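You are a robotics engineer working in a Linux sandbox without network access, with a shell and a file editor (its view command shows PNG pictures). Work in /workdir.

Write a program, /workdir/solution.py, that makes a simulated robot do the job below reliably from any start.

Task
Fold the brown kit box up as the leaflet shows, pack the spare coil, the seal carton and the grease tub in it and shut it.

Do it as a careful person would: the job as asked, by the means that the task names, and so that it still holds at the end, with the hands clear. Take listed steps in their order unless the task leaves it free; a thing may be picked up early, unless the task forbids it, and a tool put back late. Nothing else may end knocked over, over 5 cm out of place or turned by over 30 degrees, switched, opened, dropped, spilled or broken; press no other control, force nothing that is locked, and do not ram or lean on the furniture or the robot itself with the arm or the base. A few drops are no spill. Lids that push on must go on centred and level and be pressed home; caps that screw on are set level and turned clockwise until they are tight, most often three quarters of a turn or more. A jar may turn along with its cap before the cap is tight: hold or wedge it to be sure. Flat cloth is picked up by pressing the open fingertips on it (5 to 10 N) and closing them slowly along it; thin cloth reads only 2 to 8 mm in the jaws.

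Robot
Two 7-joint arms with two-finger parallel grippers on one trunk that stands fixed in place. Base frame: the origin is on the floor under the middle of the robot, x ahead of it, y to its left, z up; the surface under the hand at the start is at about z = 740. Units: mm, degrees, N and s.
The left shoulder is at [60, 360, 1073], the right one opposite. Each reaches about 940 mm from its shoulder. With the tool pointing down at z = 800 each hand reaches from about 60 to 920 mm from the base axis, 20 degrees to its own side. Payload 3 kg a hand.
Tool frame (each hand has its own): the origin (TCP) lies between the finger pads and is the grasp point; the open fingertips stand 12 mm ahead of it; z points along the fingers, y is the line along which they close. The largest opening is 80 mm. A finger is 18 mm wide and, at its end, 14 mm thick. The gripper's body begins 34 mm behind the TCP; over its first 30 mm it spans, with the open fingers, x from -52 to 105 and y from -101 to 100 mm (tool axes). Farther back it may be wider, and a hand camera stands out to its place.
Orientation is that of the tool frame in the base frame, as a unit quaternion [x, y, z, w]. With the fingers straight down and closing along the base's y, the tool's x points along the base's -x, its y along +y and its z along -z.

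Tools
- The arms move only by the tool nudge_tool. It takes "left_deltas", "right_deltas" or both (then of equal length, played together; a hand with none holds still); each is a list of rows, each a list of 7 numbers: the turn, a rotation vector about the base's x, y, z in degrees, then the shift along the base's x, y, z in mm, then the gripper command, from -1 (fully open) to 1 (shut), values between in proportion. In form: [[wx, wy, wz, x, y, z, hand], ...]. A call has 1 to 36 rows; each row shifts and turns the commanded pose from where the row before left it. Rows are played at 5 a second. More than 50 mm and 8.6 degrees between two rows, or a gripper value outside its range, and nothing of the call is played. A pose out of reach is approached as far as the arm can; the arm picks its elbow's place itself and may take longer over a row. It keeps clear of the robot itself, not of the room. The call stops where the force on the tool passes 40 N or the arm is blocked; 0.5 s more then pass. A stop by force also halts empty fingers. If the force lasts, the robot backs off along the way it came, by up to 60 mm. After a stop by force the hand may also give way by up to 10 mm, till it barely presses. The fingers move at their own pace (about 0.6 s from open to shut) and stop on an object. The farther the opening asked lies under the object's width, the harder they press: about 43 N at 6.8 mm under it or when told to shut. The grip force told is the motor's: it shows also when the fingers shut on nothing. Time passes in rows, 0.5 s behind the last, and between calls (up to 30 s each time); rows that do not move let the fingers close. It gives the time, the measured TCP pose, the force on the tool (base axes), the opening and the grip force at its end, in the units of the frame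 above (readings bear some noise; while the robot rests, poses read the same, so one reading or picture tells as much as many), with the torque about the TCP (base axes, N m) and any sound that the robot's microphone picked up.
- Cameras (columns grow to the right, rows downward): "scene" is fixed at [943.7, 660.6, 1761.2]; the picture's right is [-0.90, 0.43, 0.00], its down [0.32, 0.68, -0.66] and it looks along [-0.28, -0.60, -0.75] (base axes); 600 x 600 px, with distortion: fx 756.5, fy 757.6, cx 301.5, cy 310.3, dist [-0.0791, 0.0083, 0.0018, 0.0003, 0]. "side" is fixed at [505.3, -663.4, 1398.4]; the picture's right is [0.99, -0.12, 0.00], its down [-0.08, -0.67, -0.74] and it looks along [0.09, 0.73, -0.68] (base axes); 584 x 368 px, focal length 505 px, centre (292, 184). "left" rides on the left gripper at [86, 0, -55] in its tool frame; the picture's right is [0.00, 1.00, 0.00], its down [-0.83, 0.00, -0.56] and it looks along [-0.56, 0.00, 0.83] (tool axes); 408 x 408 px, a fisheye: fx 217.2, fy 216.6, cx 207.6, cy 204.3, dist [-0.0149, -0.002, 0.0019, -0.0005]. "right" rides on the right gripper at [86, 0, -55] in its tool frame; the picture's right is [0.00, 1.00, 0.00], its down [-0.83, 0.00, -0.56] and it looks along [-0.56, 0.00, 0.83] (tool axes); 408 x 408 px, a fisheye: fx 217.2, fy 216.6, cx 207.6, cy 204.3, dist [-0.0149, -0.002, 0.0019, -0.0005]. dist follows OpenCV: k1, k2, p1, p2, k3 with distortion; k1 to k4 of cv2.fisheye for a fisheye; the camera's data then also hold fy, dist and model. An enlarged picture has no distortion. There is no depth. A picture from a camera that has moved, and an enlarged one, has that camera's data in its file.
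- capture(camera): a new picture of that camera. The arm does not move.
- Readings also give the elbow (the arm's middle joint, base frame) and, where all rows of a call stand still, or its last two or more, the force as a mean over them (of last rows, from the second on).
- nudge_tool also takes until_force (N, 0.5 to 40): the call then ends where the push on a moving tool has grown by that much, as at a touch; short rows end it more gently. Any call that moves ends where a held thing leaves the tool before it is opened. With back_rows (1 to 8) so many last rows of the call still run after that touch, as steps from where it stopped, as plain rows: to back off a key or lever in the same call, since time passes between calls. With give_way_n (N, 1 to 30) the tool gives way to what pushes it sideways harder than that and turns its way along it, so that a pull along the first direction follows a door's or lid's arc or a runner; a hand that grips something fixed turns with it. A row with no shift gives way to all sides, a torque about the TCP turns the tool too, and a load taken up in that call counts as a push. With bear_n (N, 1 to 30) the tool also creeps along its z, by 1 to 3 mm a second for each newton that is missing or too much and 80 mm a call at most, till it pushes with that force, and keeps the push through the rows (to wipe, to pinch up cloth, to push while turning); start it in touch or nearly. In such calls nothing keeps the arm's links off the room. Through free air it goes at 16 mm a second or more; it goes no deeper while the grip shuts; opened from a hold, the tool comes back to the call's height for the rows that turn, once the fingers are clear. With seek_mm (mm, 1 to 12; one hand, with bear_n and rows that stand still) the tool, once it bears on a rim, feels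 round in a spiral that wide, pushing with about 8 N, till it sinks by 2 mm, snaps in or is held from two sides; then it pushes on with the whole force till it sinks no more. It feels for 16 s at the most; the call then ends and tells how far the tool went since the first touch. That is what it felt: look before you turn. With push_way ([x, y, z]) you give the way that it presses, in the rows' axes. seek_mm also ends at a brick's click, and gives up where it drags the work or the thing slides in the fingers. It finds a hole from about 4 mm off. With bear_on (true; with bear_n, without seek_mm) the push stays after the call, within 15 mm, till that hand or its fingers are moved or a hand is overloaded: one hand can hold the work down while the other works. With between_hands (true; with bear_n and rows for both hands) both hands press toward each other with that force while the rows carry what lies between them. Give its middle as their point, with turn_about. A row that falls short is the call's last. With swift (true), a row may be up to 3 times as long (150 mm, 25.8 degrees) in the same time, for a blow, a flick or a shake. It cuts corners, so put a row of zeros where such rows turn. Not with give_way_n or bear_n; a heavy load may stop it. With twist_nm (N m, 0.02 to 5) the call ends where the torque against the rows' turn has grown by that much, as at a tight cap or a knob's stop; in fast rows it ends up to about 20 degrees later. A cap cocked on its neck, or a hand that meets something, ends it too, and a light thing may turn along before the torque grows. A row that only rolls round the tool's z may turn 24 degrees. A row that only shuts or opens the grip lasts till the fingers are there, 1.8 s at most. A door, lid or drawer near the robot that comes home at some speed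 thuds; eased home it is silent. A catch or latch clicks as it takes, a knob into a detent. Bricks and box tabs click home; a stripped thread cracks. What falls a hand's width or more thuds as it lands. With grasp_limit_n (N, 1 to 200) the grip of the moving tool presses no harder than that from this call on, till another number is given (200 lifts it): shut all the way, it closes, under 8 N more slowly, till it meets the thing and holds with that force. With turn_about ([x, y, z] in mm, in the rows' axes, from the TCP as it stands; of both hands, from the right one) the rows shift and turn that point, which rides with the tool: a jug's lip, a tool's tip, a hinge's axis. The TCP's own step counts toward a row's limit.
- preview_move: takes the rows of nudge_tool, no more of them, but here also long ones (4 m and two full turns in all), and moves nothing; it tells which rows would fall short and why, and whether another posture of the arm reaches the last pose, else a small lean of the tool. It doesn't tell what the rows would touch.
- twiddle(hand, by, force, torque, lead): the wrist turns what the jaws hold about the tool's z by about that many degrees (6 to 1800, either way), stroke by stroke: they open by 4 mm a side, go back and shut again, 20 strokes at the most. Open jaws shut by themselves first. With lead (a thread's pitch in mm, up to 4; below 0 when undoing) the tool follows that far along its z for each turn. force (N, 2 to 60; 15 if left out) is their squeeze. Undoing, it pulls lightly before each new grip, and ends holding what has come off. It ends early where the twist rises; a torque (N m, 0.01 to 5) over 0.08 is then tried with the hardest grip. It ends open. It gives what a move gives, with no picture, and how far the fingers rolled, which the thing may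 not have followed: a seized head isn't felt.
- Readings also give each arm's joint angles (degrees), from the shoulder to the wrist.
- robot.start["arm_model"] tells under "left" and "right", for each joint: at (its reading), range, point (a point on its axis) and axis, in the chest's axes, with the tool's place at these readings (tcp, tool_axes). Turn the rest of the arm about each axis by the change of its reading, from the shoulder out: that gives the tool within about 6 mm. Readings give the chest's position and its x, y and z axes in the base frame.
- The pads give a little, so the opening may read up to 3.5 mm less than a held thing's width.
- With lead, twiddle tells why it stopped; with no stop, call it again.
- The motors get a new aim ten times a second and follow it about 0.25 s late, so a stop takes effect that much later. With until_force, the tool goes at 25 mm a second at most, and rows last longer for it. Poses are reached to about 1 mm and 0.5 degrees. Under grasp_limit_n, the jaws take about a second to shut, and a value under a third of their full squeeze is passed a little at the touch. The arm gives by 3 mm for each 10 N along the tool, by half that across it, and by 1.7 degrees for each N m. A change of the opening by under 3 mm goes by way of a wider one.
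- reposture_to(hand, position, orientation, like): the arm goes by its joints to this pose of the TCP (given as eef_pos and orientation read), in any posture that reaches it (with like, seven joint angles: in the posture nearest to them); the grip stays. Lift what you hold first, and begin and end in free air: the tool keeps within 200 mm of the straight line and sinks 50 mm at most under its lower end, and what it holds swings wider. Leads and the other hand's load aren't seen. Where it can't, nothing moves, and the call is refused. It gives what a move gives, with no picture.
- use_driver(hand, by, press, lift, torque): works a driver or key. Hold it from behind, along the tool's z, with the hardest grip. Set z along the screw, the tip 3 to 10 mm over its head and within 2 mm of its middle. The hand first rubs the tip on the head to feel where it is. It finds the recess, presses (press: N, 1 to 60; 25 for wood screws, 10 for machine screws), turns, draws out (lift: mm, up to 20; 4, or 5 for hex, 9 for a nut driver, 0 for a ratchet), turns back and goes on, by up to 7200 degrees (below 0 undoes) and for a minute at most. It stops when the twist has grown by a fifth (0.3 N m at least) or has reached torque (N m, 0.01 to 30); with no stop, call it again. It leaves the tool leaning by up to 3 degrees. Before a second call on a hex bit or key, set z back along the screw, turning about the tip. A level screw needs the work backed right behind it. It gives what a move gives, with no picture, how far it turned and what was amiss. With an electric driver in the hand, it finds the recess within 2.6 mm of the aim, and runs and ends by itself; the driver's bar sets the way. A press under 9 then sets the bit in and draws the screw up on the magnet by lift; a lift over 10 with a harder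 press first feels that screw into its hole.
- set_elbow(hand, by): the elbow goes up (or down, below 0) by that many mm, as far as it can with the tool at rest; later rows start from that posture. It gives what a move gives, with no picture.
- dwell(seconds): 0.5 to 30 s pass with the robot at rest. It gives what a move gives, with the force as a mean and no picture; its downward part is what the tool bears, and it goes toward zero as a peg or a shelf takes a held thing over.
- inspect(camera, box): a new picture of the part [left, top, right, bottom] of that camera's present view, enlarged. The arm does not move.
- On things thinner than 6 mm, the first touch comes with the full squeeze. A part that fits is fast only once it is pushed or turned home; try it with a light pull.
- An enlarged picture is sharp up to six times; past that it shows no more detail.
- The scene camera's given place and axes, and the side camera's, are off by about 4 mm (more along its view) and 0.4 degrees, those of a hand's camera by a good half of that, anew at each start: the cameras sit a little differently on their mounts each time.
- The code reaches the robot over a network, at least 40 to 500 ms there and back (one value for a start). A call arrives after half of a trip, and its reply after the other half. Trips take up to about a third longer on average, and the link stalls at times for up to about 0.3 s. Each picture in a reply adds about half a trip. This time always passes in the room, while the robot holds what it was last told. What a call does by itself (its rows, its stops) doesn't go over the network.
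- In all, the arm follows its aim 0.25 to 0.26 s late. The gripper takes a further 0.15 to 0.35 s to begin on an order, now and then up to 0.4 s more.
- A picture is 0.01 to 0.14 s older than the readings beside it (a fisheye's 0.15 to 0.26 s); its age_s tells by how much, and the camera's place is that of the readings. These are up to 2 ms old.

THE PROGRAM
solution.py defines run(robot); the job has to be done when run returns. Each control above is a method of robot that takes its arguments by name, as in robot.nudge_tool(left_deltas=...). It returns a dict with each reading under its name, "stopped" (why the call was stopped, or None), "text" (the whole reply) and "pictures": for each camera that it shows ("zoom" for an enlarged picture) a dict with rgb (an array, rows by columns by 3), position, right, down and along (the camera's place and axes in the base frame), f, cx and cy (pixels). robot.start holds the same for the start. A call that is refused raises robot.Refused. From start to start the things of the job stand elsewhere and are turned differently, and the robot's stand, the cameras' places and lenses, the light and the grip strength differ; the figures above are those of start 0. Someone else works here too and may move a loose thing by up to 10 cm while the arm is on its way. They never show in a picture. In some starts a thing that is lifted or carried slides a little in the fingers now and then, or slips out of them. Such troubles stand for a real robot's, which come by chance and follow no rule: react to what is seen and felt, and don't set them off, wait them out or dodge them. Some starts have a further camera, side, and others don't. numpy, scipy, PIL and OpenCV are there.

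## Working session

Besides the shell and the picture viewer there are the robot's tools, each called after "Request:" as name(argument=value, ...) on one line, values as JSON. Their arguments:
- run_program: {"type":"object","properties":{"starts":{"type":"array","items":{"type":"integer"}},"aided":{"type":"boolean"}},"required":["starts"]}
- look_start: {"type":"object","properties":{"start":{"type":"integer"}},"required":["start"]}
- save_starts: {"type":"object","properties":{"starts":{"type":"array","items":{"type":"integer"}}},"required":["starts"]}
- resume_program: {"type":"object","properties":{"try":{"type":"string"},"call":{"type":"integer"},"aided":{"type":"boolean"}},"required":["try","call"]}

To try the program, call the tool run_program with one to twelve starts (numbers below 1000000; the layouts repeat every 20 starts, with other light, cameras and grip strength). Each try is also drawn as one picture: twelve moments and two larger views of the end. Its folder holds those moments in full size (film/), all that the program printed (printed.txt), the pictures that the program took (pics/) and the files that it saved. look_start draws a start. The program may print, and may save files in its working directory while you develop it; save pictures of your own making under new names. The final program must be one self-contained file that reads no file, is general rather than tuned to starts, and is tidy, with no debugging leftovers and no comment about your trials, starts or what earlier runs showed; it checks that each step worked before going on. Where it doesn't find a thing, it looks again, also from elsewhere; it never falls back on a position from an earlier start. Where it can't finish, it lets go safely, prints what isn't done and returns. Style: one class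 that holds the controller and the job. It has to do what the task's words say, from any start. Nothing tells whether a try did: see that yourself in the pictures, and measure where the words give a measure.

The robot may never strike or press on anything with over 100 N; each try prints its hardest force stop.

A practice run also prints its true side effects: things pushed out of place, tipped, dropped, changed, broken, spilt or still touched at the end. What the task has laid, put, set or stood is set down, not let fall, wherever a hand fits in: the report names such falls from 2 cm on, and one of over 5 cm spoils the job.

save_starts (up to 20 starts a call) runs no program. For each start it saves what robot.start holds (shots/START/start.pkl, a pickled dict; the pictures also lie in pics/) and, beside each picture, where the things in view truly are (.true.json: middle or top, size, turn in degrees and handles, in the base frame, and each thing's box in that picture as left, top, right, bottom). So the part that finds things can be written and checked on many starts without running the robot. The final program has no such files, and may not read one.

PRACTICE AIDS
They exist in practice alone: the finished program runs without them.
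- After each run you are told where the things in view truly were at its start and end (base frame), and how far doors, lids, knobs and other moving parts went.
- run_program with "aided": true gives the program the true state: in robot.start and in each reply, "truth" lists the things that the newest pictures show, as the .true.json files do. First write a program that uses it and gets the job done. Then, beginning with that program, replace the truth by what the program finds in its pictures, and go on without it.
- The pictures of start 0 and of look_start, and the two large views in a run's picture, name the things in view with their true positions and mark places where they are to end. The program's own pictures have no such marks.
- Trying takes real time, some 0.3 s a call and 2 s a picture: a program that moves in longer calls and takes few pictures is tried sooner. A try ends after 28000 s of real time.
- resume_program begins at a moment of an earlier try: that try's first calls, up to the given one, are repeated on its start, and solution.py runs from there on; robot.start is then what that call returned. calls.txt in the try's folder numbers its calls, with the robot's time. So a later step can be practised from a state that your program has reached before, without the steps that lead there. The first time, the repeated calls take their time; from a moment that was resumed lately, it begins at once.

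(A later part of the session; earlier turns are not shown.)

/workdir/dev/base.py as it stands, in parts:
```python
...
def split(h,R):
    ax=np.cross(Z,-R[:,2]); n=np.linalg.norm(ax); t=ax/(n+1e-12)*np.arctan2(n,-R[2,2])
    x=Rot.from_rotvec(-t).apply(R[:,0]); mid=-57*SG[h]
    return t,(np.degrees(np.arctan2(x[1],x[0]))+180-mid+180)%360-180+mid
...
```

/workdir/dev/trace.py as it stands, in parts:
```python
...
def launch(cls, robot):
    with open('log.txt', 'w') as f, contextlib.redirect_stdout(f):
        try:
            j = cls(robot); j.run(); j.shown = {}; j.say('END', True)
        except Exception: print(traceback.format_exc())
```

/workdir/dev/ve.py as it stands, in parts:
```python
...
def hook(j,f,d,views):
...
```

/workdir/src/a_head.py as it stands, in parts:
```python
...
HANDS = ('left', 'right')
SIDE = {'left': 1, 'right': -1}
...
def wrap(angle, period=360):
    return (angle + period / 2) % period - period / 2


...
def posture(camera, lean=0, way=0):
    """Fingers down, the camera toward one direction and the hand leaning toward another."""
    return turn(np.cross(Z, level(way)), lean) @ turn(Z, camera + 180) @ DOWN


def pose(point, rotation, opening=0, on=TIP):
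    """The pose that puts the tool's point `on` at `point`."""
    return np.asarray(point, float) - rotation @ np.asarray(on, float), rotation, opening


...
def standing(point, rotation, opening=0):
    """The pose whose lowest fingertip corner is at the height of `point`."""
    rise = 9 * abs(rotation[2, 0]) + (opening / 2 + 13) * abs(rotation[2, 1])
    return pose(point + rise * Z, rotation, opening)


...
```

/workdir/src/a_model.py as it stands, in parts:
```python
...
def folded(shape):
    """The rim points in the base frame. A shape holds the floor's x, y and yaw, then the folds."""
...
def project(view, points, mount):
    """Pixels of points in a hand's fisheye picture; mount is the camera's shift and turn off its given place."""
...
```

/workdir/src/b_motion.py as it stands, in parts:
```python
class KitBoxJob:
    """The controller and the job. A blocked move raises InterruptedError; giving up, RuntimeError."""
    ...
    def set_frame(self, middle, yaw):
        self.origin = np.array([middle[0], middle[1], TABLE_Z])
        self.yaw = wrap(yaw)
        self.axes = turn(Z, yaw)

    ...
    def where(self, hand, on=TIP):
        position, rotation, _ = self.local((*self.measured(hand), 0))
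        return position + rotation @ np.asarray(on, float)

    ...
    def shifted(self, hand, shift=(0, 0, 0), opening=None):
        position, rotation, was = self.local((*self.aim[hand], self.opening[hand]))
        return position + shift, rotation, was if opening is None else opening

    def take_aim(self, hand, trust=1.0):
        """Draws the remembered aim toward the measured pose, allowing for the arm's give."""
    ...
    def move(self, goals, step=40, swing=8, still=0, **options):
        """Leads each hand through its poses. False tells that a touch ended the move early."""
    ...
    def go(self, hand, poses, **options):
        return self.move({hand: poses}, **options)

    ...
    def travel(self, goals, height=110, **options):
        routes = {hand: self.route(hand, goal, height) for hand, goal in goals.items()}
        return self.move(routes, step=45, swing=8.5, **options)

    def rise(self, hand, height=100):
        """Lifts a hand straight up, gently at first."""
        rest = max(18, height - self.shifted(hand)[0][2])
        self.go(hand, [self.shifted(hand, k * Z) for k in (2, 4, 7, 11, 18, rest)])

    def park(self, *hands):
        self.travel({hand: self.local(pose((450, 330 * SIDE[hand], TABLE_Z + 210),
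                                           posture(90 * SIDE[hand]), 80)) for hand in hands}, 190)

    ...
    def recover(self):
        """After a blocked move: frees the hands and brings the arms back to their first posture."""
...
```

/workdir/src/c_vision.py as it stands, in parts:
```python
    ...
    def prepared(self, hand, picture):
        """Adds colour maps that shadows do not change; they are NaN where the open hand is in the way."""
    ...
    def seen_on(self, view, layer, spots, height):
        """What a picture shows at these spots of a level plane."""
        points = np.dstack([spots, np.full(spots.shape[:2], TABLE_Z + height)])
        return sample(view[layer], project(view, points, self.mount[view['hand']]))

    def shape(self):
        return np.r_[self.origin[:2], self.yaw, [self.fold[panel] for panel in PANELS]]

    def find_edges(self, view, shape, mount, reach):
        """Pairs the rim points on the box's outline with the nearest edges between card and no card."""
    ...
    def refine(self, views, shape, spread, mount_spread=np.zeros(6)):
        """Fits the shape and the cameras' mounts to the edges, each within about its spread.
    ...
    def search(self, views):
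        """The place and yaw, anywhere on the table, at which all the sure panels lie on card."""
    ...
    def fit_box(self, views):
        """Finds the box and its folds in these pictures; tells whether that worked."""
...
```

```bash
cd /workdir/runs; ls 047_start213 | grep -v pkl; ls 047_start213/film; sed -n '100,102p' 047_start213/calls.txt | cut -c1-250; cat ../dev/fk.py; cat ../dev/vt.py; cat ../dev/pm.py
```

```text
calls.txt
film
film.png
log.txt
pics
printed.txt
solution.py
00_0s.png
01_40s.png
02_69s.png
03_105s.png
04_148s.png
05_190s.png
06_267s.png
07_337s.png
08_478s.png
09_657s.png
10_730s.png
11_816s.png
100 193.5 s nudge_tool
101 195.1 s nudge_tool
102 196.7 s nudge_tool
import pickle,numpy as np
from scipy.spatial.transform import Rotation as Rot
np.set_printoptions(precision=1,suppress=True,linewidth=200)
st=pickle.load(open('/workdir/shots/0/start.pkl','rb'))
AM=st['arm_model']
def fk(h,q):
    m=AM[h]; J=[dict(at=a,point=np.array(p),axis=np.array(x)) for a,p,x in zip(m['at'],m['point'],m['axis'])]; R=np.eye(3); t=np.zeros(3); pts=[]; ax=[]
    for j,a in zip(J,q):
        p=R@j['point']+t; x=R@j['axis']; pts.append(p); ax.append(x)
        D=Rot.from_rotvec(x*np.radians(a-j['at'])).as_matrix(); R=D@R; t=D@(t-p)+p
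    c=np.array([0,0,1072.9])
    return np.array(pts)+c,np.array(ax),R@m['tcp']+t+c,R@np.array(m['tool_axes']).T
if __name__=='__main__':
    for q in ([6.6,30.1,37.3,142.3,-55.3,21.8,8.4],[3.4,23.2,38.1,138.9,-67.2,26.6,15.8]):
        P,A,t,R=fk('right',q); print(P,t)
import sys,glob,pickle,time,types,numpy as np,cv2
src=''.join(open(f).read() for f in sorted(glob.glob('/workdir/src/*.py')))
S=types.ModuleType('S'); exec(compile(src,'sol','exec'),S.__dict__)
np.set_printoptions(precision=1,suppress=True,linewidth=200)
START0=pickle.load(open('/workdir/shots/0/start.pkl','rb'))
class R: start=START0
def short(k): return ''.join(w[0] for w in k.split())
def load(j,f):
    d=pickle.load(open(f,'rb'))
    if 'hand' not in d['pics'][0]: return None,None
    keys=('position','right','down','along','f','cx','cy','fy','dist','rgb')
    return d,[j.prepared(p['hand'],{k:p[k] for k in keys}) for p in d['pics']]
def draw(j,views,shape=None,k=3):
    out=[]; shape=j.shape() if shape is None else shape
    for v in views:
        im=cv2.resize(v['rgb'][:,:,::-1],None,fx=k,fy=k,interpolation=cv2.INTER_CUBIC)
        q=S.project(v,S.folded(shape,j.tray_reared)[:,0],j.mount[v['hand']])
        for x,y in (q+.5)*k: cv2.circle(im,(int(x),int(y)),1,(255,0,0),-1)
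        rim,n,miss,found=j.find_edges(v,shape,j.mount[v['hand']],3)
        for i,m,f in zip(rim,miss,found): cv2.circle(im,tuple(((q[i]+.5)*k).astype(int)),2,(0,200,0) if f and abs(m)<1.5 else (0,0,255),-1)
        out.append(im[100*k:330*k,50*k:360*k])
    return out
def replay(run,verbose=True,hook=None):
    j=S.KitBoxJob(R); errs=[]
    for f in sorted(glob.glob(run+'/v*.pkl')):
        d,views=load(j,f)
        if d is None or d['kind']=='thing': continue
        t0=time.time()
        if d['kind']=='mount':
            j.fit_mounts(views)
            if verbose: print('mount',f'{j.share:.2f}',j.mount)
            continue
        if d['kind']=='box':
            if np.linalg.norm(d['origin'][:2]-lastpose[0][:2])>.5 or abs(S.wrap(d['yaw']-lastpose[1]))>.1: j.set_frame(d['origin'],d['yaw'])
            for p in d['unsure']: j.expect(p,d['fold'][p])
            for h in S.HANDS:
                if h+' side' in d['unsure'] and d['fold'][h+' side']>60:
                    for e in ('front','back'): j.expect(f'{h} {e} ear',-30)
            if 'front wall' in d['unsure']: j.unsure|={'wall top','inner wall'}
            j.tray_reared=d['reared']
        uns=set(j.unsure); ok=j.fit_box(views); lastpose=d['pose']
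        e=j.axes.T@(j.origin-d['pose'][0]); ey=S.wrap(j.yaw-d['pose'][1])
        fe={p:(j.fold[p],d['T'][p]['now']) for p in S.FOLDS if p in d['T']}
        errs.append((f,e[0],e[1],ey,j.share,fe,uns,len(views)))
        if verbose: print(f[-14:-4],len(views),ok,f'{j.share:.2f} e {e[0]:.1f} {e[1]:.1f} {ey:.1f} t{time.time()-t0:.1f}',*[f"{'*'*(p in uns)}{short(p)}={a:.0f}/{b:.0f}" for p,(a,b) in fe.items() if abs(a-b)>3 or p in uns])
        if hook: hook(j,f,d,views)
    return errs
if __name__=='__main__':
    for r in sys.argv[1:]: replay(r)
import pickle,sys,numpy as np,cv2
# usage: pm.py cols file[:idx]...
cols=int(sys.argv[1]); ims=[]
for a in sys.argv[2:]:
    f,_,i=a.partition(':'); d=pickle.load(open(f,'rb'))
    for k,p in enumerate(d['pics']):
        if i and k!=int(i): continue
        im=p['rgb'][:,:,::-1].copy(); cv2.putText(im,f.split('start')[-1][:-4]+p['hand'][0],(5,15),0,.5,(0,0,255),1); ims.append(im)
while len(ims)%cols: ims.append(0*ims[0])
cv2.imwrite('/tmp/m.png',np.vstack([np.hstack(ims[i:i+cols]) for i in range(0,len(ims),cols)]))
```

```bash
cd /workdir/runs; for s in 201 202 203 204 205 207 209 211 214 219; do echo -n "$s: "; awk '/## fold the back wall/{f=1} f{print} f&&/ v[0-9]+ n2/{exit}' 047_start$s/log.txt | grep -oE '(@[0-9]+| fl=[0-9]+| bw=[0-9-]+)' | tr -d '\n'; echo; done; awk '$1>=935 && $1<=1066' 047_start203/log.txt | cut -c1-100 | head -40
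```

```text
201: @433 fl=84 fl=46 fl=39 fl=40 bw=2
202: @452 fl=84 fl=48 fl=38 fl=38 bw=-0
203: @427 fl=84 fl=48 fl=38 fl=38 bw=-1
204: @508 fl=84 fl=48 fl=38 fl=39 bw=1
205: @433 fl=84 fl=47 fl=38 fl=39 bw=2
207: @428 fl=84 fl=47 fl=38 fl=39 bw=2
209: @461 fl=84 fl=48 fl=38 fl=38 bw=-1
211: @525 fl=83 bw=-4 fl=48 bw=36 fl=0 bw=39
214: @513 fl=84 fl=47 fl=38 fl=39 bw=-0
219: @512 fl=84 fl=48 fl=38 fl=38 bw=-0
944 lift_edge:738 | f=3 | d1,1,-0 L-5,5,28 R11,-0,-0
956 lift_edge:742 | f=8 | d-1,4,-2 L-7,3,28 R13,-3,-0
958 lift_edge:742 | f=15 | d-1,4,-2 L-7,4,28 R12,-4,-0
960 lift_edge:742 | f=25 | d-1,4,-2 L-6,5,28 R11,-4,2
961 lift_edge:742 | f=33 | d-1,4,-2 L-7,4,28 R10,-5,1
963 lift_edge:742 | f=42 | d-1,4,-2 L-8,3,27 R8,-4,1
965 lift_edge:742 | f=50 | d-1,4,-2 L-7,4,27 R6,-4,2
966 lift_edge:742 | f=55 | d-1,4,-2 L-6,5,28 R6,-6,5
968 lift_edge:745 | f=26 | d-1,4,-2 L-6,4,28
971    v29 n1 0.96 d0,1,-1 f=23/26
976 overfold:759 | f=7 | d0,1,-1 L-7,2,27
980 overfold:760 | f=14 | d0,1,-1 L-6,3,28
1000 ?v v30 n2 0.99 d1,0,-1 wt=93/85 f=8/14
1000 ## fold the flap AGAIN @335,5,-1 | | d1,0,-1 
1007 lift_edge:735 | f=2 | d5,-2,0 
1045 lift_edge:742 | f=5 | d6,-2,0 L-5,4,28
1046 lift_edge:742 | f=9 | d6,-2,0 L-5,4,27
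1058    v31 n1 0.94 d-0,-0,0 f=4/9
1064 ?v v32 n2 0.99 d0,-0,0 wt=94/85
1064 ## fold the flap AGAIN @341,4,-1 | | d0,-0,0 
```

```bash
cd /workdir; ls shots | tr '\n' ' '; grep -h '^mounts' runs/047_*/log.txt | sed -e 's/.*{//' -e 's/np.float64//g'; python3 dev/pm.py 4 runs/047_start218/v002_box.pkl; python3 - <<'E'
import cv2
a=cv2.imread('/tmp/m.png'); b=cv2.imread('/workdir/runs/047_start213/film/10_730s.png'); print(b.shape)
E
```

```text
0 1 10 11 12 13 14 15 16 17 18 19 2 3 4 5 6 7 8 9 'near': (250.0), 'right': (-430.0), 'left': (202.0)}
'near': (258.0), 'right': (-382.0), 'left': (250.0)}
'near': (258.0), 'right': (-286.0), 'left': (350.0)}
'near': (354.0), 'right': (-338.0), 'left': (302.0)}
'near': (254.0), 'right': (-426.0), 'left': (198.0)}
'near': (254.0), 'right': (-386.0), 'left': (250.0)}
'near': (306.0), 'right': (-334.0), 'left': (302.0)}
'near': (358.0), 'right': (-290.0), 'left': (350.0)}
'near': (410.0), 'right': (-430.0), 'left': (202.0)}
'near': (358.0), 'right': (-290.0), 'left': (350.0)}
'near': (410.0), 'right': (-386.0), 'left': (242.0)}
'near': (410.0), 'right': (-386.0), 'left': (242.0)}
'near': (410.0), 'right': (-386.0), 'left': (242.0)}
'near': (354.0), 'right': (-390.0), 'left': (254.0)}
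(400, 640, 3)
```

View /tmp/m.png

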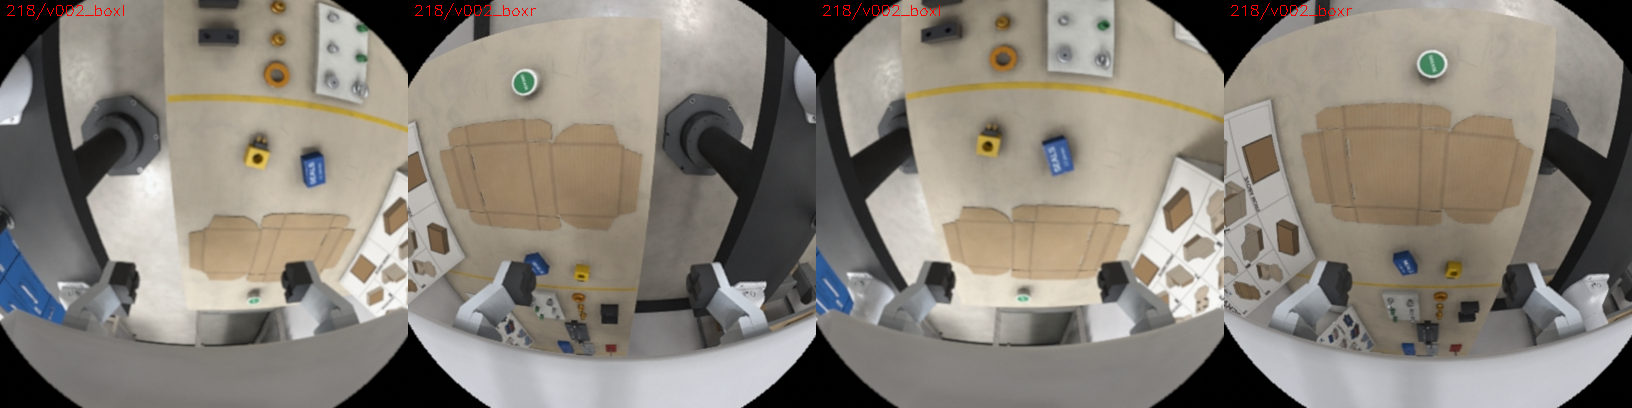

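View /workdir/runs/047_start213/film/10_730s.png

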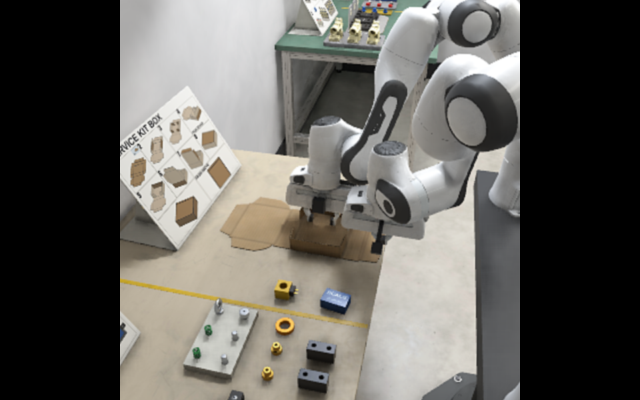

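```bash
cd /workdir; cat dev/build.sh; cat > dev/e.py <<'E'
import re
class X(Trace):
    def rep(s, tag):
        out = []
        for hand, d in (('left', (0, -3, 0)), ('left', (3, 0, 0)), ('left', (0, 0, 3))):
            t = s.robot.preview_move(**{hand + '_deltas': [[0, 0, 0, *d, 1]] * 36})['text']
            m = re.search(r'row (\d+): ([a-z ]+)', t) or re.search(r'[Rr]ows? (\d+)(.{0,40})', t)
            out.append(m and (3 * int(m[1]), m[2][-14:]))
        print(tag, out, *[(np.round(s.reading[h + '_elbow']), np.round(s.reading[h + '_joint angles'])) for h in HANDS]); return t
    def run(s):
        for x, y in ((571, -71), (425, -16)):
            s.recover()
            s.set_frame((x, y), 0); s.origin[2] += 70
            s.park(*HANDS)
            s.travel({'right': standing(np.r_[15, -42, 3], posture(-90, 10, -90), 50)})
            s.travel({'left': pose((-175, 70, 10), posture(90, 6, 90))})
            print(s.rep('base')[:400])
            for h in ('right', 'right', 'left', 'left'):
                s.reading = s.robot.set_elbow(hand=h, by=-40); s.rep('elbow ' + h); print('   ', s.reading['text'][:100].replace('\n', '/'), s.where(h))
            s.rise('left', 150); s.rise('right', 150); s.rep('risen')
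            s.park(*HANDS); s.rep('parked')
            s.travel({'right': standing(np.r_[15, -42, 3], posture(-90, 10, -90), 50)})
            s.travel({'left': pose((-175, 70, 10), posture(90, 6, 90))}); s.rep('again')
def run(robot): launch(X, robot)
E
dev/build.sh dev/e.py
```

```text
#!/bin/bash
# usage: build.sh [dev files...] ; final program when none are given
cd /workdir; cat src/*.py > solution.py
[ $# -gt 0 ] && cat dev/trace.py "$@" >> solution.py
python3 -m py_compile solution.py
```

Request:
run_program(starts=[213])

```text
start 213: the program ran to its end; ended at 24 s after 27 calls; force stops 0; side effects: none; picture: runs/048_start213/film.png
truly, at the start (base frame, mm): brown kit box middle [588.0, -136.0, 741.0], turned -88.0 degrees; spare coil middle [616.0, 134.0, 754.0], turned 9.0 degrees; brown kit box inside top [590.0, -136.0, 743.0], turned -88.0 degrees; seal carton middle [493.0, 162.0, 753.0], turned 170.0 degrees; grease tub middle [653.0, -320.0, 754.0], turned -125.0 degrees; brown kit box right front ear middle [499.0, -242.0, 741.0], turned to -0.0 degrees (shut 90.0, open 0.0); brown kit box right side middle [592.0, -239.0, 741.0], turned to 0.0 degrees (shut 90.0, open 0.0); sprue bush middle [678.0, 257.0, 761.0], turned -90.0 degrees; brown kit box wall top middle [473.0, -140.0, 741.0], turned to -0.0 degrees (shut 90.0, open 0.0); brown kit box front wall middle [498.0, -139.0, 741.0], turned to -0.0 degrees (shut 90.0, open 0.0); brown kit box inner wall middle [448.0, -141.0, 741.0], turned to 0.0 degrees (shut 90.0, open 0.0); lifting eye middle [738.0, 257.0, 773.0], turned -90.0 degrees; locating ring middle [588.0, 252.0, 745.0], turned 90.0 degrees; guide pillar middle [678.0, 317.0, 761.0], turned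 -90.0 degrees; brown kit box right back ear middle [682.0, -235.0, 741.0], turned to 0.0 degrees (shut 90.0, open 0.0); core insert middle [588.0, 315.0, 751.0], turned -90.0 degrees
truly, at the end (base frame, mm): brown kit box middle [588.0, -136.0, 741.0], turned -88.0 degrees; spare coil middle [616.0, 134.0, 754.0], turned 9.0 degrees; brown kit box inside top [590.0, -136.0, 743.0], turned -88.0 degrees; seal carton middle [493.0, 162.0, 753.0], turned 170.0 degrees; grease tub middle [653.0, -320.0, 754.0], turned -125.0 degrees; brown kit box left side middle [585.0, -32.0, 741.0], turned to 0.0 degrees (shut 90.0, open 0.0); brown kit box front wall middle [498.0, -139.0, 741.0], turned to -0.0 degrees (shut 90.0, open 0.0); brown kit box back wall middle [679.0, -132.0, 741.0], turned to -0.0 degrees (shut 90.0, open 0.0); brown kit box left front ear middle [492.0, -36.0, 741.0], turned to -0.0 degrees (shut 90.0, open 0.0); brown kit box wall top middle [473.0, -140.0, 741.0], turned to -0.0 degrees (shut 90.0, open 0.0); brown kit box right side middle [592.0, -239.0, 741.0], turned to 0.0 degrees (shut 90.0, open 0.0); brown kit box left back ear middle [675.0, -30.0, 741.0], turned to 0.0 degrees (shut 90.0, open 0.0); brown kit box inner wall middle [448.0, -141.0, 741.0], turned to 0.0 degrees (shut 90.0, open 0.0); brown kit box right front ear middle [499.0, -242.0, 741.0], turned to -0.0 degrees (shut 90.0, open 0.0); brown kit box right back ear middle [682.0, -235.0, 741.0], turned to 0.0 degrees (shut 90.0, open 0.0); brown kit box lid middle [765.0, -129.0, 741.0], turned to 0.0 degrees (shut 90.0, open 0.0)
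truly, parts that move: brown kit box right front ear turns from 90 (shut) to 0 (open) degrees: -0 at the start, -0 to -0 on the way, -0 at the end; brown kit box right side turns from 90 (shut) to 0 (open) degrees: 0 at the start, 0 to 0 on the way, 0 at the end; brown kit box wall top turns from 90 (shut) to 0 (open) degrees: -0 at the start, -0 to -0 on the way, -0 at the end; brown kit box front wall turns from 90 (shut) to 0 (open) degrees: -0 at the start, -0 to -0 on the way, -0 at the end; brown kit box inner wall turns from 90 (shut) to 0 (open) degrees: 0 at the start, 0 to 0 on the way, 0 at the end; brown kit box right back ear turns from 90 (shut) to 0 (open) degrees: 0 at the start, 0 to 0 on the way, 0 at the end; brown kit box left side turns from 90 (shut) to 0 (open) degrees: 0 at the start, 0 to 0 on the way, 0 at the end; brown kit box back wall turns from 90 (shut) to 0 (open) degrees: -0 at the start, -0 to -0 on the way, -0 at the end
```

```bash
cd /workdir/runs; cat 048_*/log.txt | sed -e 's/array//g' -e 's/\.[ ,]/ /g' -e 's/  */ /g' | cut -c1-420
```

```text
base [(72, ' the other arm'), None, None] (([ 189 255 1354.]), ([ 33 16 13 142 1 18 -46.])) (([ 258 -280 1319.]), ([ 22 27 2 123 18 28 -82.]))
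every row is in reach
elbow right [None, (54, ' the other arm'), (72, ' the other arm')] (([ 189 255 1354.]), ([ 33 16 13 142 1 18 -46.])) (([ 196 -148 1284.]), ([ 71 40 -48 119 60 44 -107.]))
 time_s: 17.5/left_eef_pos: [394.6, 3.0, 830.8]/left_orientation: [0.705, 0.708, -0.034, 0.037]/left_ [ 13.6 -42.2 5.1]
elbow right [(12, ' the other arm'), (12, ' the other arm'), (12, ' the other arm')] (([ 189 255 1354.]), ([ 33 16 13 142 1 18 -46.])) (([ 172 -107 1246.]), ([ 81 50 -61 118 71 54 -112.]))
 time_s: 18.8/left_eef_pos: [394.5, 2.8, 830.8]/left_orientation: [0.705, 0.708, -0.034, 0.037]/left_ [ 13.6 -42.4 5.1]
elbow left [(9, ' the other arm'), (12, ' the other arm'), (12, ' the other arm')] (([ 272 349 1323.]), ([-16 31 55 139 -49 27 -11.])) (([ 171 -104 1246.]), ([ 81 50 -61 118 71 54 -112.]))
 time_s: 20.9/left_eef_pos: [394.7, 2.8, 830.8]/left_orientation: [0.706, 0.707, -0.035, 0.037]/left_ [-176.3 72.6 8.9]
elbow left [(12, ' the other arm'), (12, ' the other arm'), (12, ' the other arm')] (([ 306 398 1284.]), ([-26 42 65 137 -63 37 -2.])) (([ 171 -104 1246.]), ([ 81 50 -61 118 71 54 -112.]))
 time_s: 22.3/left_eef_pos: [394.6, 2.6, 831.2]/left_orientation: [0.705, 0.708, -0.034, 0.037]/left_ [-176.3 72.4 9.3]
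24 !m run:1294 out of reachw 4 (row 4: the arm would meet the other arm; short by 4.0 mm and 0.0 degrees)[-176 71 14.] | | 
Traceback (most recent call last):
 File "solution.py", line 1273, in launch
 j = cls(robot); j.run(); j.shown = {}; j.say('END', True)
 ~~~~~^^
 File "solution.py", line 1294, in run
 s.rise('left', 150); s.rise('right', 150); s.rep('risen')
 ~~~~~~^^^^^^^^^^^^^
 File "solution.py", line 325, in rise
 self.go(hand, [self.shifted(hand, k * Z) for k in (2, 4, 7, 11, 18, rest)])
 ~~~~~~~^^^^^^^^^^^^^^^^^^^^^^^^^^^^^^^^^^^^^^^^^^^^^^^^^^^^^^^^^^^^^^^^^^^^
 File "solution.py", line 286, in go
 return self.move({hand: poses}, **options)
 ~~~~~~~~~^^^^^^^^^^^^^^^^^^^^^^^^^^
 File "solution.py", line 1232, in move
 try: ok = super().move(goals, **kw)
 ~~~~~~~~~~~~^^^^^^^^^^^^^
 File "solution.py", line 277, in move
 raise InterruptedError(stop or 'out of reach')
InterruptedError: out of reach
```

```bash
cd /workdir; cat > dev/e.py <<'E'
import re
class X(Trace):
    def margin(s, d, both):
        kw = {'left_deltas': [[0, 0, 0, *d, 1]] * 36}
        if both: kw['right_deltas'] = [[0, 0, 0, 0, 0, 0, -.25]] * 36
        t = s.robot.preview_move(**kw)['text']
        m = re.search(r'row (\d+): ([a-z ]+)', t)
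        return m and 3 * int(m[1])
    def rep(s, tag):
        print(tag, [[s.margin(d, both) for d in ((0, -3, 0), (3, 0, 0), (0, 0, 3))] for both in (0, 1)], *[(np.round(s.reading[h + '_elbow']), np.round(s.reading[h + '_joint angles'][:5])) for h in HANDS])
    def setup(s):
        s.park(*HANDS)
        s.travel({'right': standing(np.r_[15, -42, 3], posture(-90, 10, -90), 50)})
        s.travel({'left': pose((-175, 70, 40), posture(90, 6, 90))})
    def run(s):
        for x, y in ((571, -71), (425, -16)):
            s.recover()
            s.set_frame((x, y), 0); s.origin[2] += 20
            s.setup(); s.rep('base')
            try: s.move({'left': s.shifted('left', (15, -40, 15)), 'right': s.shifted('right')}, step=3)
            except InterruptedError: print('blocked', s.where('left'))
            s.rep('pushed')
            s.go('left', pose((-200, 110, 100), posture(90, 6, 90))); s.rise('right', 150); s.park(*HANDS); s.rep('parked')
            for h in HANDS:
                q = np.array(s.reading[h + '_joint angles']) + SIDE[h] * np.array([-25, 0, 25, 0, -25, 0, 0])
                s.reading = s.robot.reposture_to(hand=h, position=s.reading[h + '_eef_pos'], orientation=s.reading[h + '_orientation'], like=q.tolist()); s.take_aim(h)
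            s.rep('repost'); s.setup(); s.rep('base')
            s.go('left', pose((-200, 110, 100), posture(90, 6, 90))); s.rise('right', 150)
            s.setup(); s.rep('again')
def run(robot): launch(X, robot)
E
dev/build.sh dev/e.py
```

```text
(no output)
```

Request:
run_program(starts=[213])

```text
start 213: the program ran to its end; ended at 102 s after 116 calls; force stops 0; side effects: none; picture: runs/049_start213/film.png
truly, at the start (base frame, mm): brown kit box middle [588.0, -136.0, 741.0], turned -88.0 degrees; spare coil middle [616.0, 134.0, 754.0], turned 9.0 degrees; brown kit box inside top [590.0, -136.0, 743.0], turned -88.0 degrees; seal carton middle [493.0, 162.0, 753.0], turned 170.0 degrees; grease tub middle [653.0, -320.0, 754.0], turned -125.0 degrees; brown kit box right front ear middle [499.0, -242.0, 741.0], turned to -0.0 degrees (shut 90.0, open 0.0); brown kit box right side middle [592.0, -239.0, 741.0], turned to 0.0 degrees (shut 90.0, open 0.0); sprue bush middle [678.0, 257.0, 761.0], turned -90.0 degrees; brown kit box wall top middle [473.0, -140.0, 741.0], turned to -0.0 degrees (shut 90.0, open 0.0); brown kit box front wall middle [498.0, -139.0, 741.0], turned to -0.0 degrees (shut 90.0, open 0.0); brown kit box inner wall middle [448.0, -141.0, 741.0], turned to 0.0 degrees (shut 90.0, open 0.0); lifting eye middle [738.0, 257.0, 773.0], turned -90.0 degrees; locating ring middle [588.0, 252.0, 745.0], turned 90.0 degrees; guide pillar middle [678.0, 317.0, 761.0], turned -90.0 degrees; brown kit box right back ear middle [682.0, -235.0, 741.0], turned to 0.0 degrees (shut 90.0, open 0.0); core insert middle [588.0, 315.0, 751.0], turned -90.0 degrees
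truly, at the end (base frame, mm): brown kit box middle [588.0, -136.0, 741.0], turned -88.0 degrees; spare coil middle [616.0, 134.0, 754.0], turned 9.0 degrees; brown kit box inside top [590.0, -136.0, 743.0], turned -88.0 degrees; seal carton middle [493.0, 162.0, 753.0], turned 170.0 degrees; grease tub middle [653.0, -320.0, 754.0], turned -125.0 degrees; brown kit box left front ear middle [492.0, -36.0, 741.0], turned to -0.0 degrees (shut 90.0, open 0.0); brown kit box inner wall middle [448.0, -141.0, 741.0], turned to 0.0 degrees (shut 90.0, open 0.0); brown kit box wall top middle [473.0, -140.0, 741.0], turned to -0.0 degrees (shut 90.0, open 0.0); brown kit box front wall middle [498.0, -139.0, 741.0], turned to -0.0 degrees (shut 90.0, open 0.0); brown kit box left side middle [585.0, -32.0, 741.0], turned to 0.0 degrees (shut 90.0, open 0.0); brown kit box right front ear middle [499.0, -242.0, 741.0], turned to -0.0 degrees (shut 90.0, open 0.0); brown kit box right side middle [592.0, -239.0, 741.0], turned to 0.0 degrees (shut 90.0, open 0.0); brown kit box left back ear middle [675.0, -30.0, 741.0], turned to 0.0 degrees (shut 90.0, open 0.0); brown kit box back wall middle [679.0, -132.0, 741.0], turned to -0.0 degrees (shut 90.0, open 0.0); brown kit box right back ear middle [682.0, -235.0, 741.0], turned to 0.0 degrees (shut 90.0, open 0.0); brown kit box left lid wing middle [764.0, -36.0, 741.0], turned to 0.0 degrees (shut 90.0, open 0.0)
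truly, parts that move: brown kit box right front ear turns from 90 (shut) to 0 (open) degrees: -0 at the start, -0 to -0 on the way, -0 at the end; brown kit box right side turns from 90 (shut) to 0 (open) degrees: 0 at the start, 0 to 0 on the way, 0 at the end; brown kit box wall top turns from 90 (shut) to 0 (open) degrees: -0 at the start, -0 to -0 on the way, -0 at the end; brown kit box front wall turns from 90 (shut) to 0 (open) degrees: -0 at the start, -0 to -0 on the way, -0 at the end; brown kit box inner wall turns from 90 (shut) to 0 (open) degrees: 0 at the start, 0 to 0 on the way, 0 at the end; brown kit box right back ear turns from 90 (shut) to 0 (open) degrees: 0 at the start, 0 to 0 on the way, 0 at the end; brown kit box left side turns from 90 (shut) to 0 (open) degrees: 0 at the start, 0 to 0 on the way, 0 at the end; brown kit box back wall turns from 90 (shut) to 0 (open) degrees: -0 at the start, -0 to -0 on the way, -0 at the end
```

```bash
cd /workdir/runs; cat 049_*/log.txt | sed -e 's/array//g' -e 's/\.[] ,]/ /g' -e 's/  */ /g' | cut -c1-220
```

```text
base [[39, None, None], [39, None, None]] (([ 199 246 1344 ), ([ 34 19 12 142 1 )) (([ 285 -274 1292 ), ([ 20 34 4 122 18 ))
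19 !m run:1294 out of reachw 15 (row 15: the arm would meet the other arm; short by 3.0 mm and 0.0 degrees)[-166 46 49 [ 14 -42 4 | | 
blocked [-166.3 45.9 49.2]
pushed [[3, 3, 3], [3, 3, 3]] (([ 199 239 1343 ), ([ 36 20 11 137 -0 )) (([ 285 -274 1292 ), ([ 20 34 4 122 18 ))
parked [[None, None, None], [None, None, None]] (([ 48 370 1399 ), ([ 10 -17 -6 155 -2 )) (([ 46 -375 1400 ), ([ 13 -17 -9 155 -4 ))
repost [[None, None, None], [None, None, None]] (([ 48 370 1399 ), ([ 10 -17 -6 155 -2 )) (([ 46 -375 1400 ), ([ 13 -17 -9 155 -4 ))
base [[39, None, None], [39, None, None]] (([ 201 245 1342 ), ([ 33 20 12 141 -0 )) (([ 284 -269 1290 ), ([ 20 34 4 121 19 ))
again [[39, None, None], [39, None, None]] (([ 203 248 1345 ), ([ 32 19 13 141 -1 )) (([ 288 -270 1288 ), ([ 21 34 4 121 18 ))
base [[54, None, None], [54, None, None]] (([ 128 268 1376 ), ([ 41 6 18 165 15 )) (([ 236 -248 1329 ), ([ 29 25 10 141 22 ))
pushed [[3, 3, 3], [3, 3, 3]] (([ 129 266 1377 ), ([ 45 7 14 160 9 )) (([ 236 -248 1329 ), ([ 29 25 10 141 22 ))
parked [[None, None, None], [None, None, None]] (([ 40 340 1396 ), ([ -7 -18 11 156 5 )) (([ 48 -377 1400 ), ([ 12 -18 -8 156 -4 ))
repost [[None, None, None], [None, None, None]] (([ 40 340 1396 ), ([ -7 -18 11 156 5 )) (([ 48 -377 1400 ), ([ 12 -18 -8 156 -4 ))
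base [[54, None, None], [54, None, None]] (([ 142 276 1378 ), ([ 24 7 31 165 -2 )) (([ 234 -251 1324 ), ([ 28 25 11 142 22 ))
again [[48, None, None], [48, None, None]] (([ 144 280 1379 ), ([ 19 7 35 166 -7 )) (([ 231 -244 1327 ), ([ 30 25 9 141 25 ))
101 END | | 
```

```bash
cd /workdir; cat > dev/vt.py <<'E'
import sys,glob,pickle,time,types,numpy as np,cv2
src=''.join(open(f).read() for f in sorted(glob.glob('/workdir/src/*.py')))
S=types.ModuleType('S'); exec(compile(src,'sol','exec'),S.__dict__)
np.set_printoptions(precision=1,suppress=True,linewidth=200)
START0=pickle.load(open('/workdir/shots/0/start.pkl','rb'))
class R: start=START0
def short(k): return 'fl' if k=='floor' else ''.join(w[0] for w in k.split())
def load(f):
    d=pickle.load(open(f,'rb')); j=S.KitBoxJob(R)
    j.set_frame(d['origin'],d['yaw']); j.fold=dict(d['fold']); j.unsure=set(d['unsure']); j.things=dict(d['things']); j.mount=dict(d['mount']); j.table_colour=dict(d['colour']); j.limits=d['limits']
    j.found = not f.endswith(('v001_box.pkl',))
    keys=('position','right','down','along','f','cx','cy','fy','dist','rgb')
    return j,d,[j.prepared(p['hand'],{k:p[k] for k in keys}) for p in d['pics']]
def draw(j,views,shape=None,k=2):
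    out=[]; shape=j.shape() if shape is None else shape
    for v in views:
        im=cv2.resize(v['rgb'][:,:,::-1],None,fx=k,fy=k,interpolation=cv2.INTER_CUBIC)
        q=S.project(v,S.folded(shape)[:,0],j.mount[v['hand']])
        for x,y in (q+.5)*k: cv2.circle(im,(int(x),int(y)),1,(255,0,0),-1)
        rim,n,miss,found=j.find_edges(v,shape,j.mount[v['hand']],3)
        for i,m,f in zip(rim,miss,found): cv2.circle(im,tuple(((q[i]+.5)*k).astype(int)),2,(0,200,0) if f and abs(m)<1.5 else (0,0,255),-1)
        out.append(im[80*k:330*k,30*k:380*k])
    return out
def test(f,hook=None):
    j,d,views=load(f)
    if hook: hook(j,d)
    uns=set(j.unsure); t0=time.time(); ok=j.fit_box(views); t=d['true']
    share=j.refine(views,j.shape(),np.r_[.01,np.zeros(len(S.PANELS)+2)])[0]
    e=j.axes.T@(j.origin-d['pose'][0]); ey=S.wrap(j.yaw-d['pose'][1],180)
    print(f.split('start')[-1][:-8],len(views),ok,f'{share:.2f} e {e[0]:.0f} {e[1]:.0f} {ey:.0f} yaw{j.yaw:.0f} t{time.time()-t0:.1f}',*[f"{'*'*(p in uns)}{short(p)}={j.fold[p]:.0f}/{t[p]:.0f}" for p in t if abs(j.fold[p]-t[p])>6 and p!='wall top' or p in uns],flush=True)
    return j,d,views
def path(a):
    r,s,n=a.split('/'); return f'/workdir/runs/{int(r):03d}_start{s}/v{int(n):03d}_box.pkl'
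if __name__=='__main__':
    for a in sys.argv[1:]: test(path(a))
E
python3 - <<'E'
import sys; sys.path.insert(0,'/workdir/dev')
from vt import *
j,d,views=load(path('47/218/1'))
print(d['pose'], j.table_colour, d['limits'])
g=j.search(views); print(g[:3])
sp=np.r_[30,30,10,np.full(len(S.PANELS),.5)]
print(j.refine(views,g,sp)[:2])
t=np.r_[d['pose'][0][:2],d['pose'][1]+180,g[3:]]
print(j.refine(views,t,sp)[:2])
m=np.hstack([np.nan_to_num(j.seen_on(v,'card',S.GRID,0),nan=.6) for v in views])
cv2.imwrite('/tmp/m.png',cv2.resize(np.uint8(255*m),None,fx=2,fy=2))
E
```

```text
(array([ 707., -101.,  741.]), -3.0, 0) {'left': (np.float32(0.14276825), np.float32(0.021916993)), 'right': (np.float32(0.1881682), np.float32(0.025185445))} {'near': np.float64(410.0), 'right': np.float64(-386.0), 'left': np.float64(242.0)}
[600. -88. 354.]
(np.float64(0.4497907949790795), array([595.6, -91.1, 357.5,  -1. ,   0. ,  -0. ,  -0. ,  -0.2,  -0.2,  -0.1,  -0.2,  -0. ,   0. ,  -0. ,  -0.1,  -0.1,  -0. ,   0. ]))
(np.float64(0.8212058212058212), array([709.5, -98.5, 177.3,  -0.3,  -0.1,  -0.1,  -0. ,   0.6,   0.4,  -0. ,   0.4,  -0.1,   0.1,   0.2,   0.2,   0. ,   0. ,  -0. ]))
```

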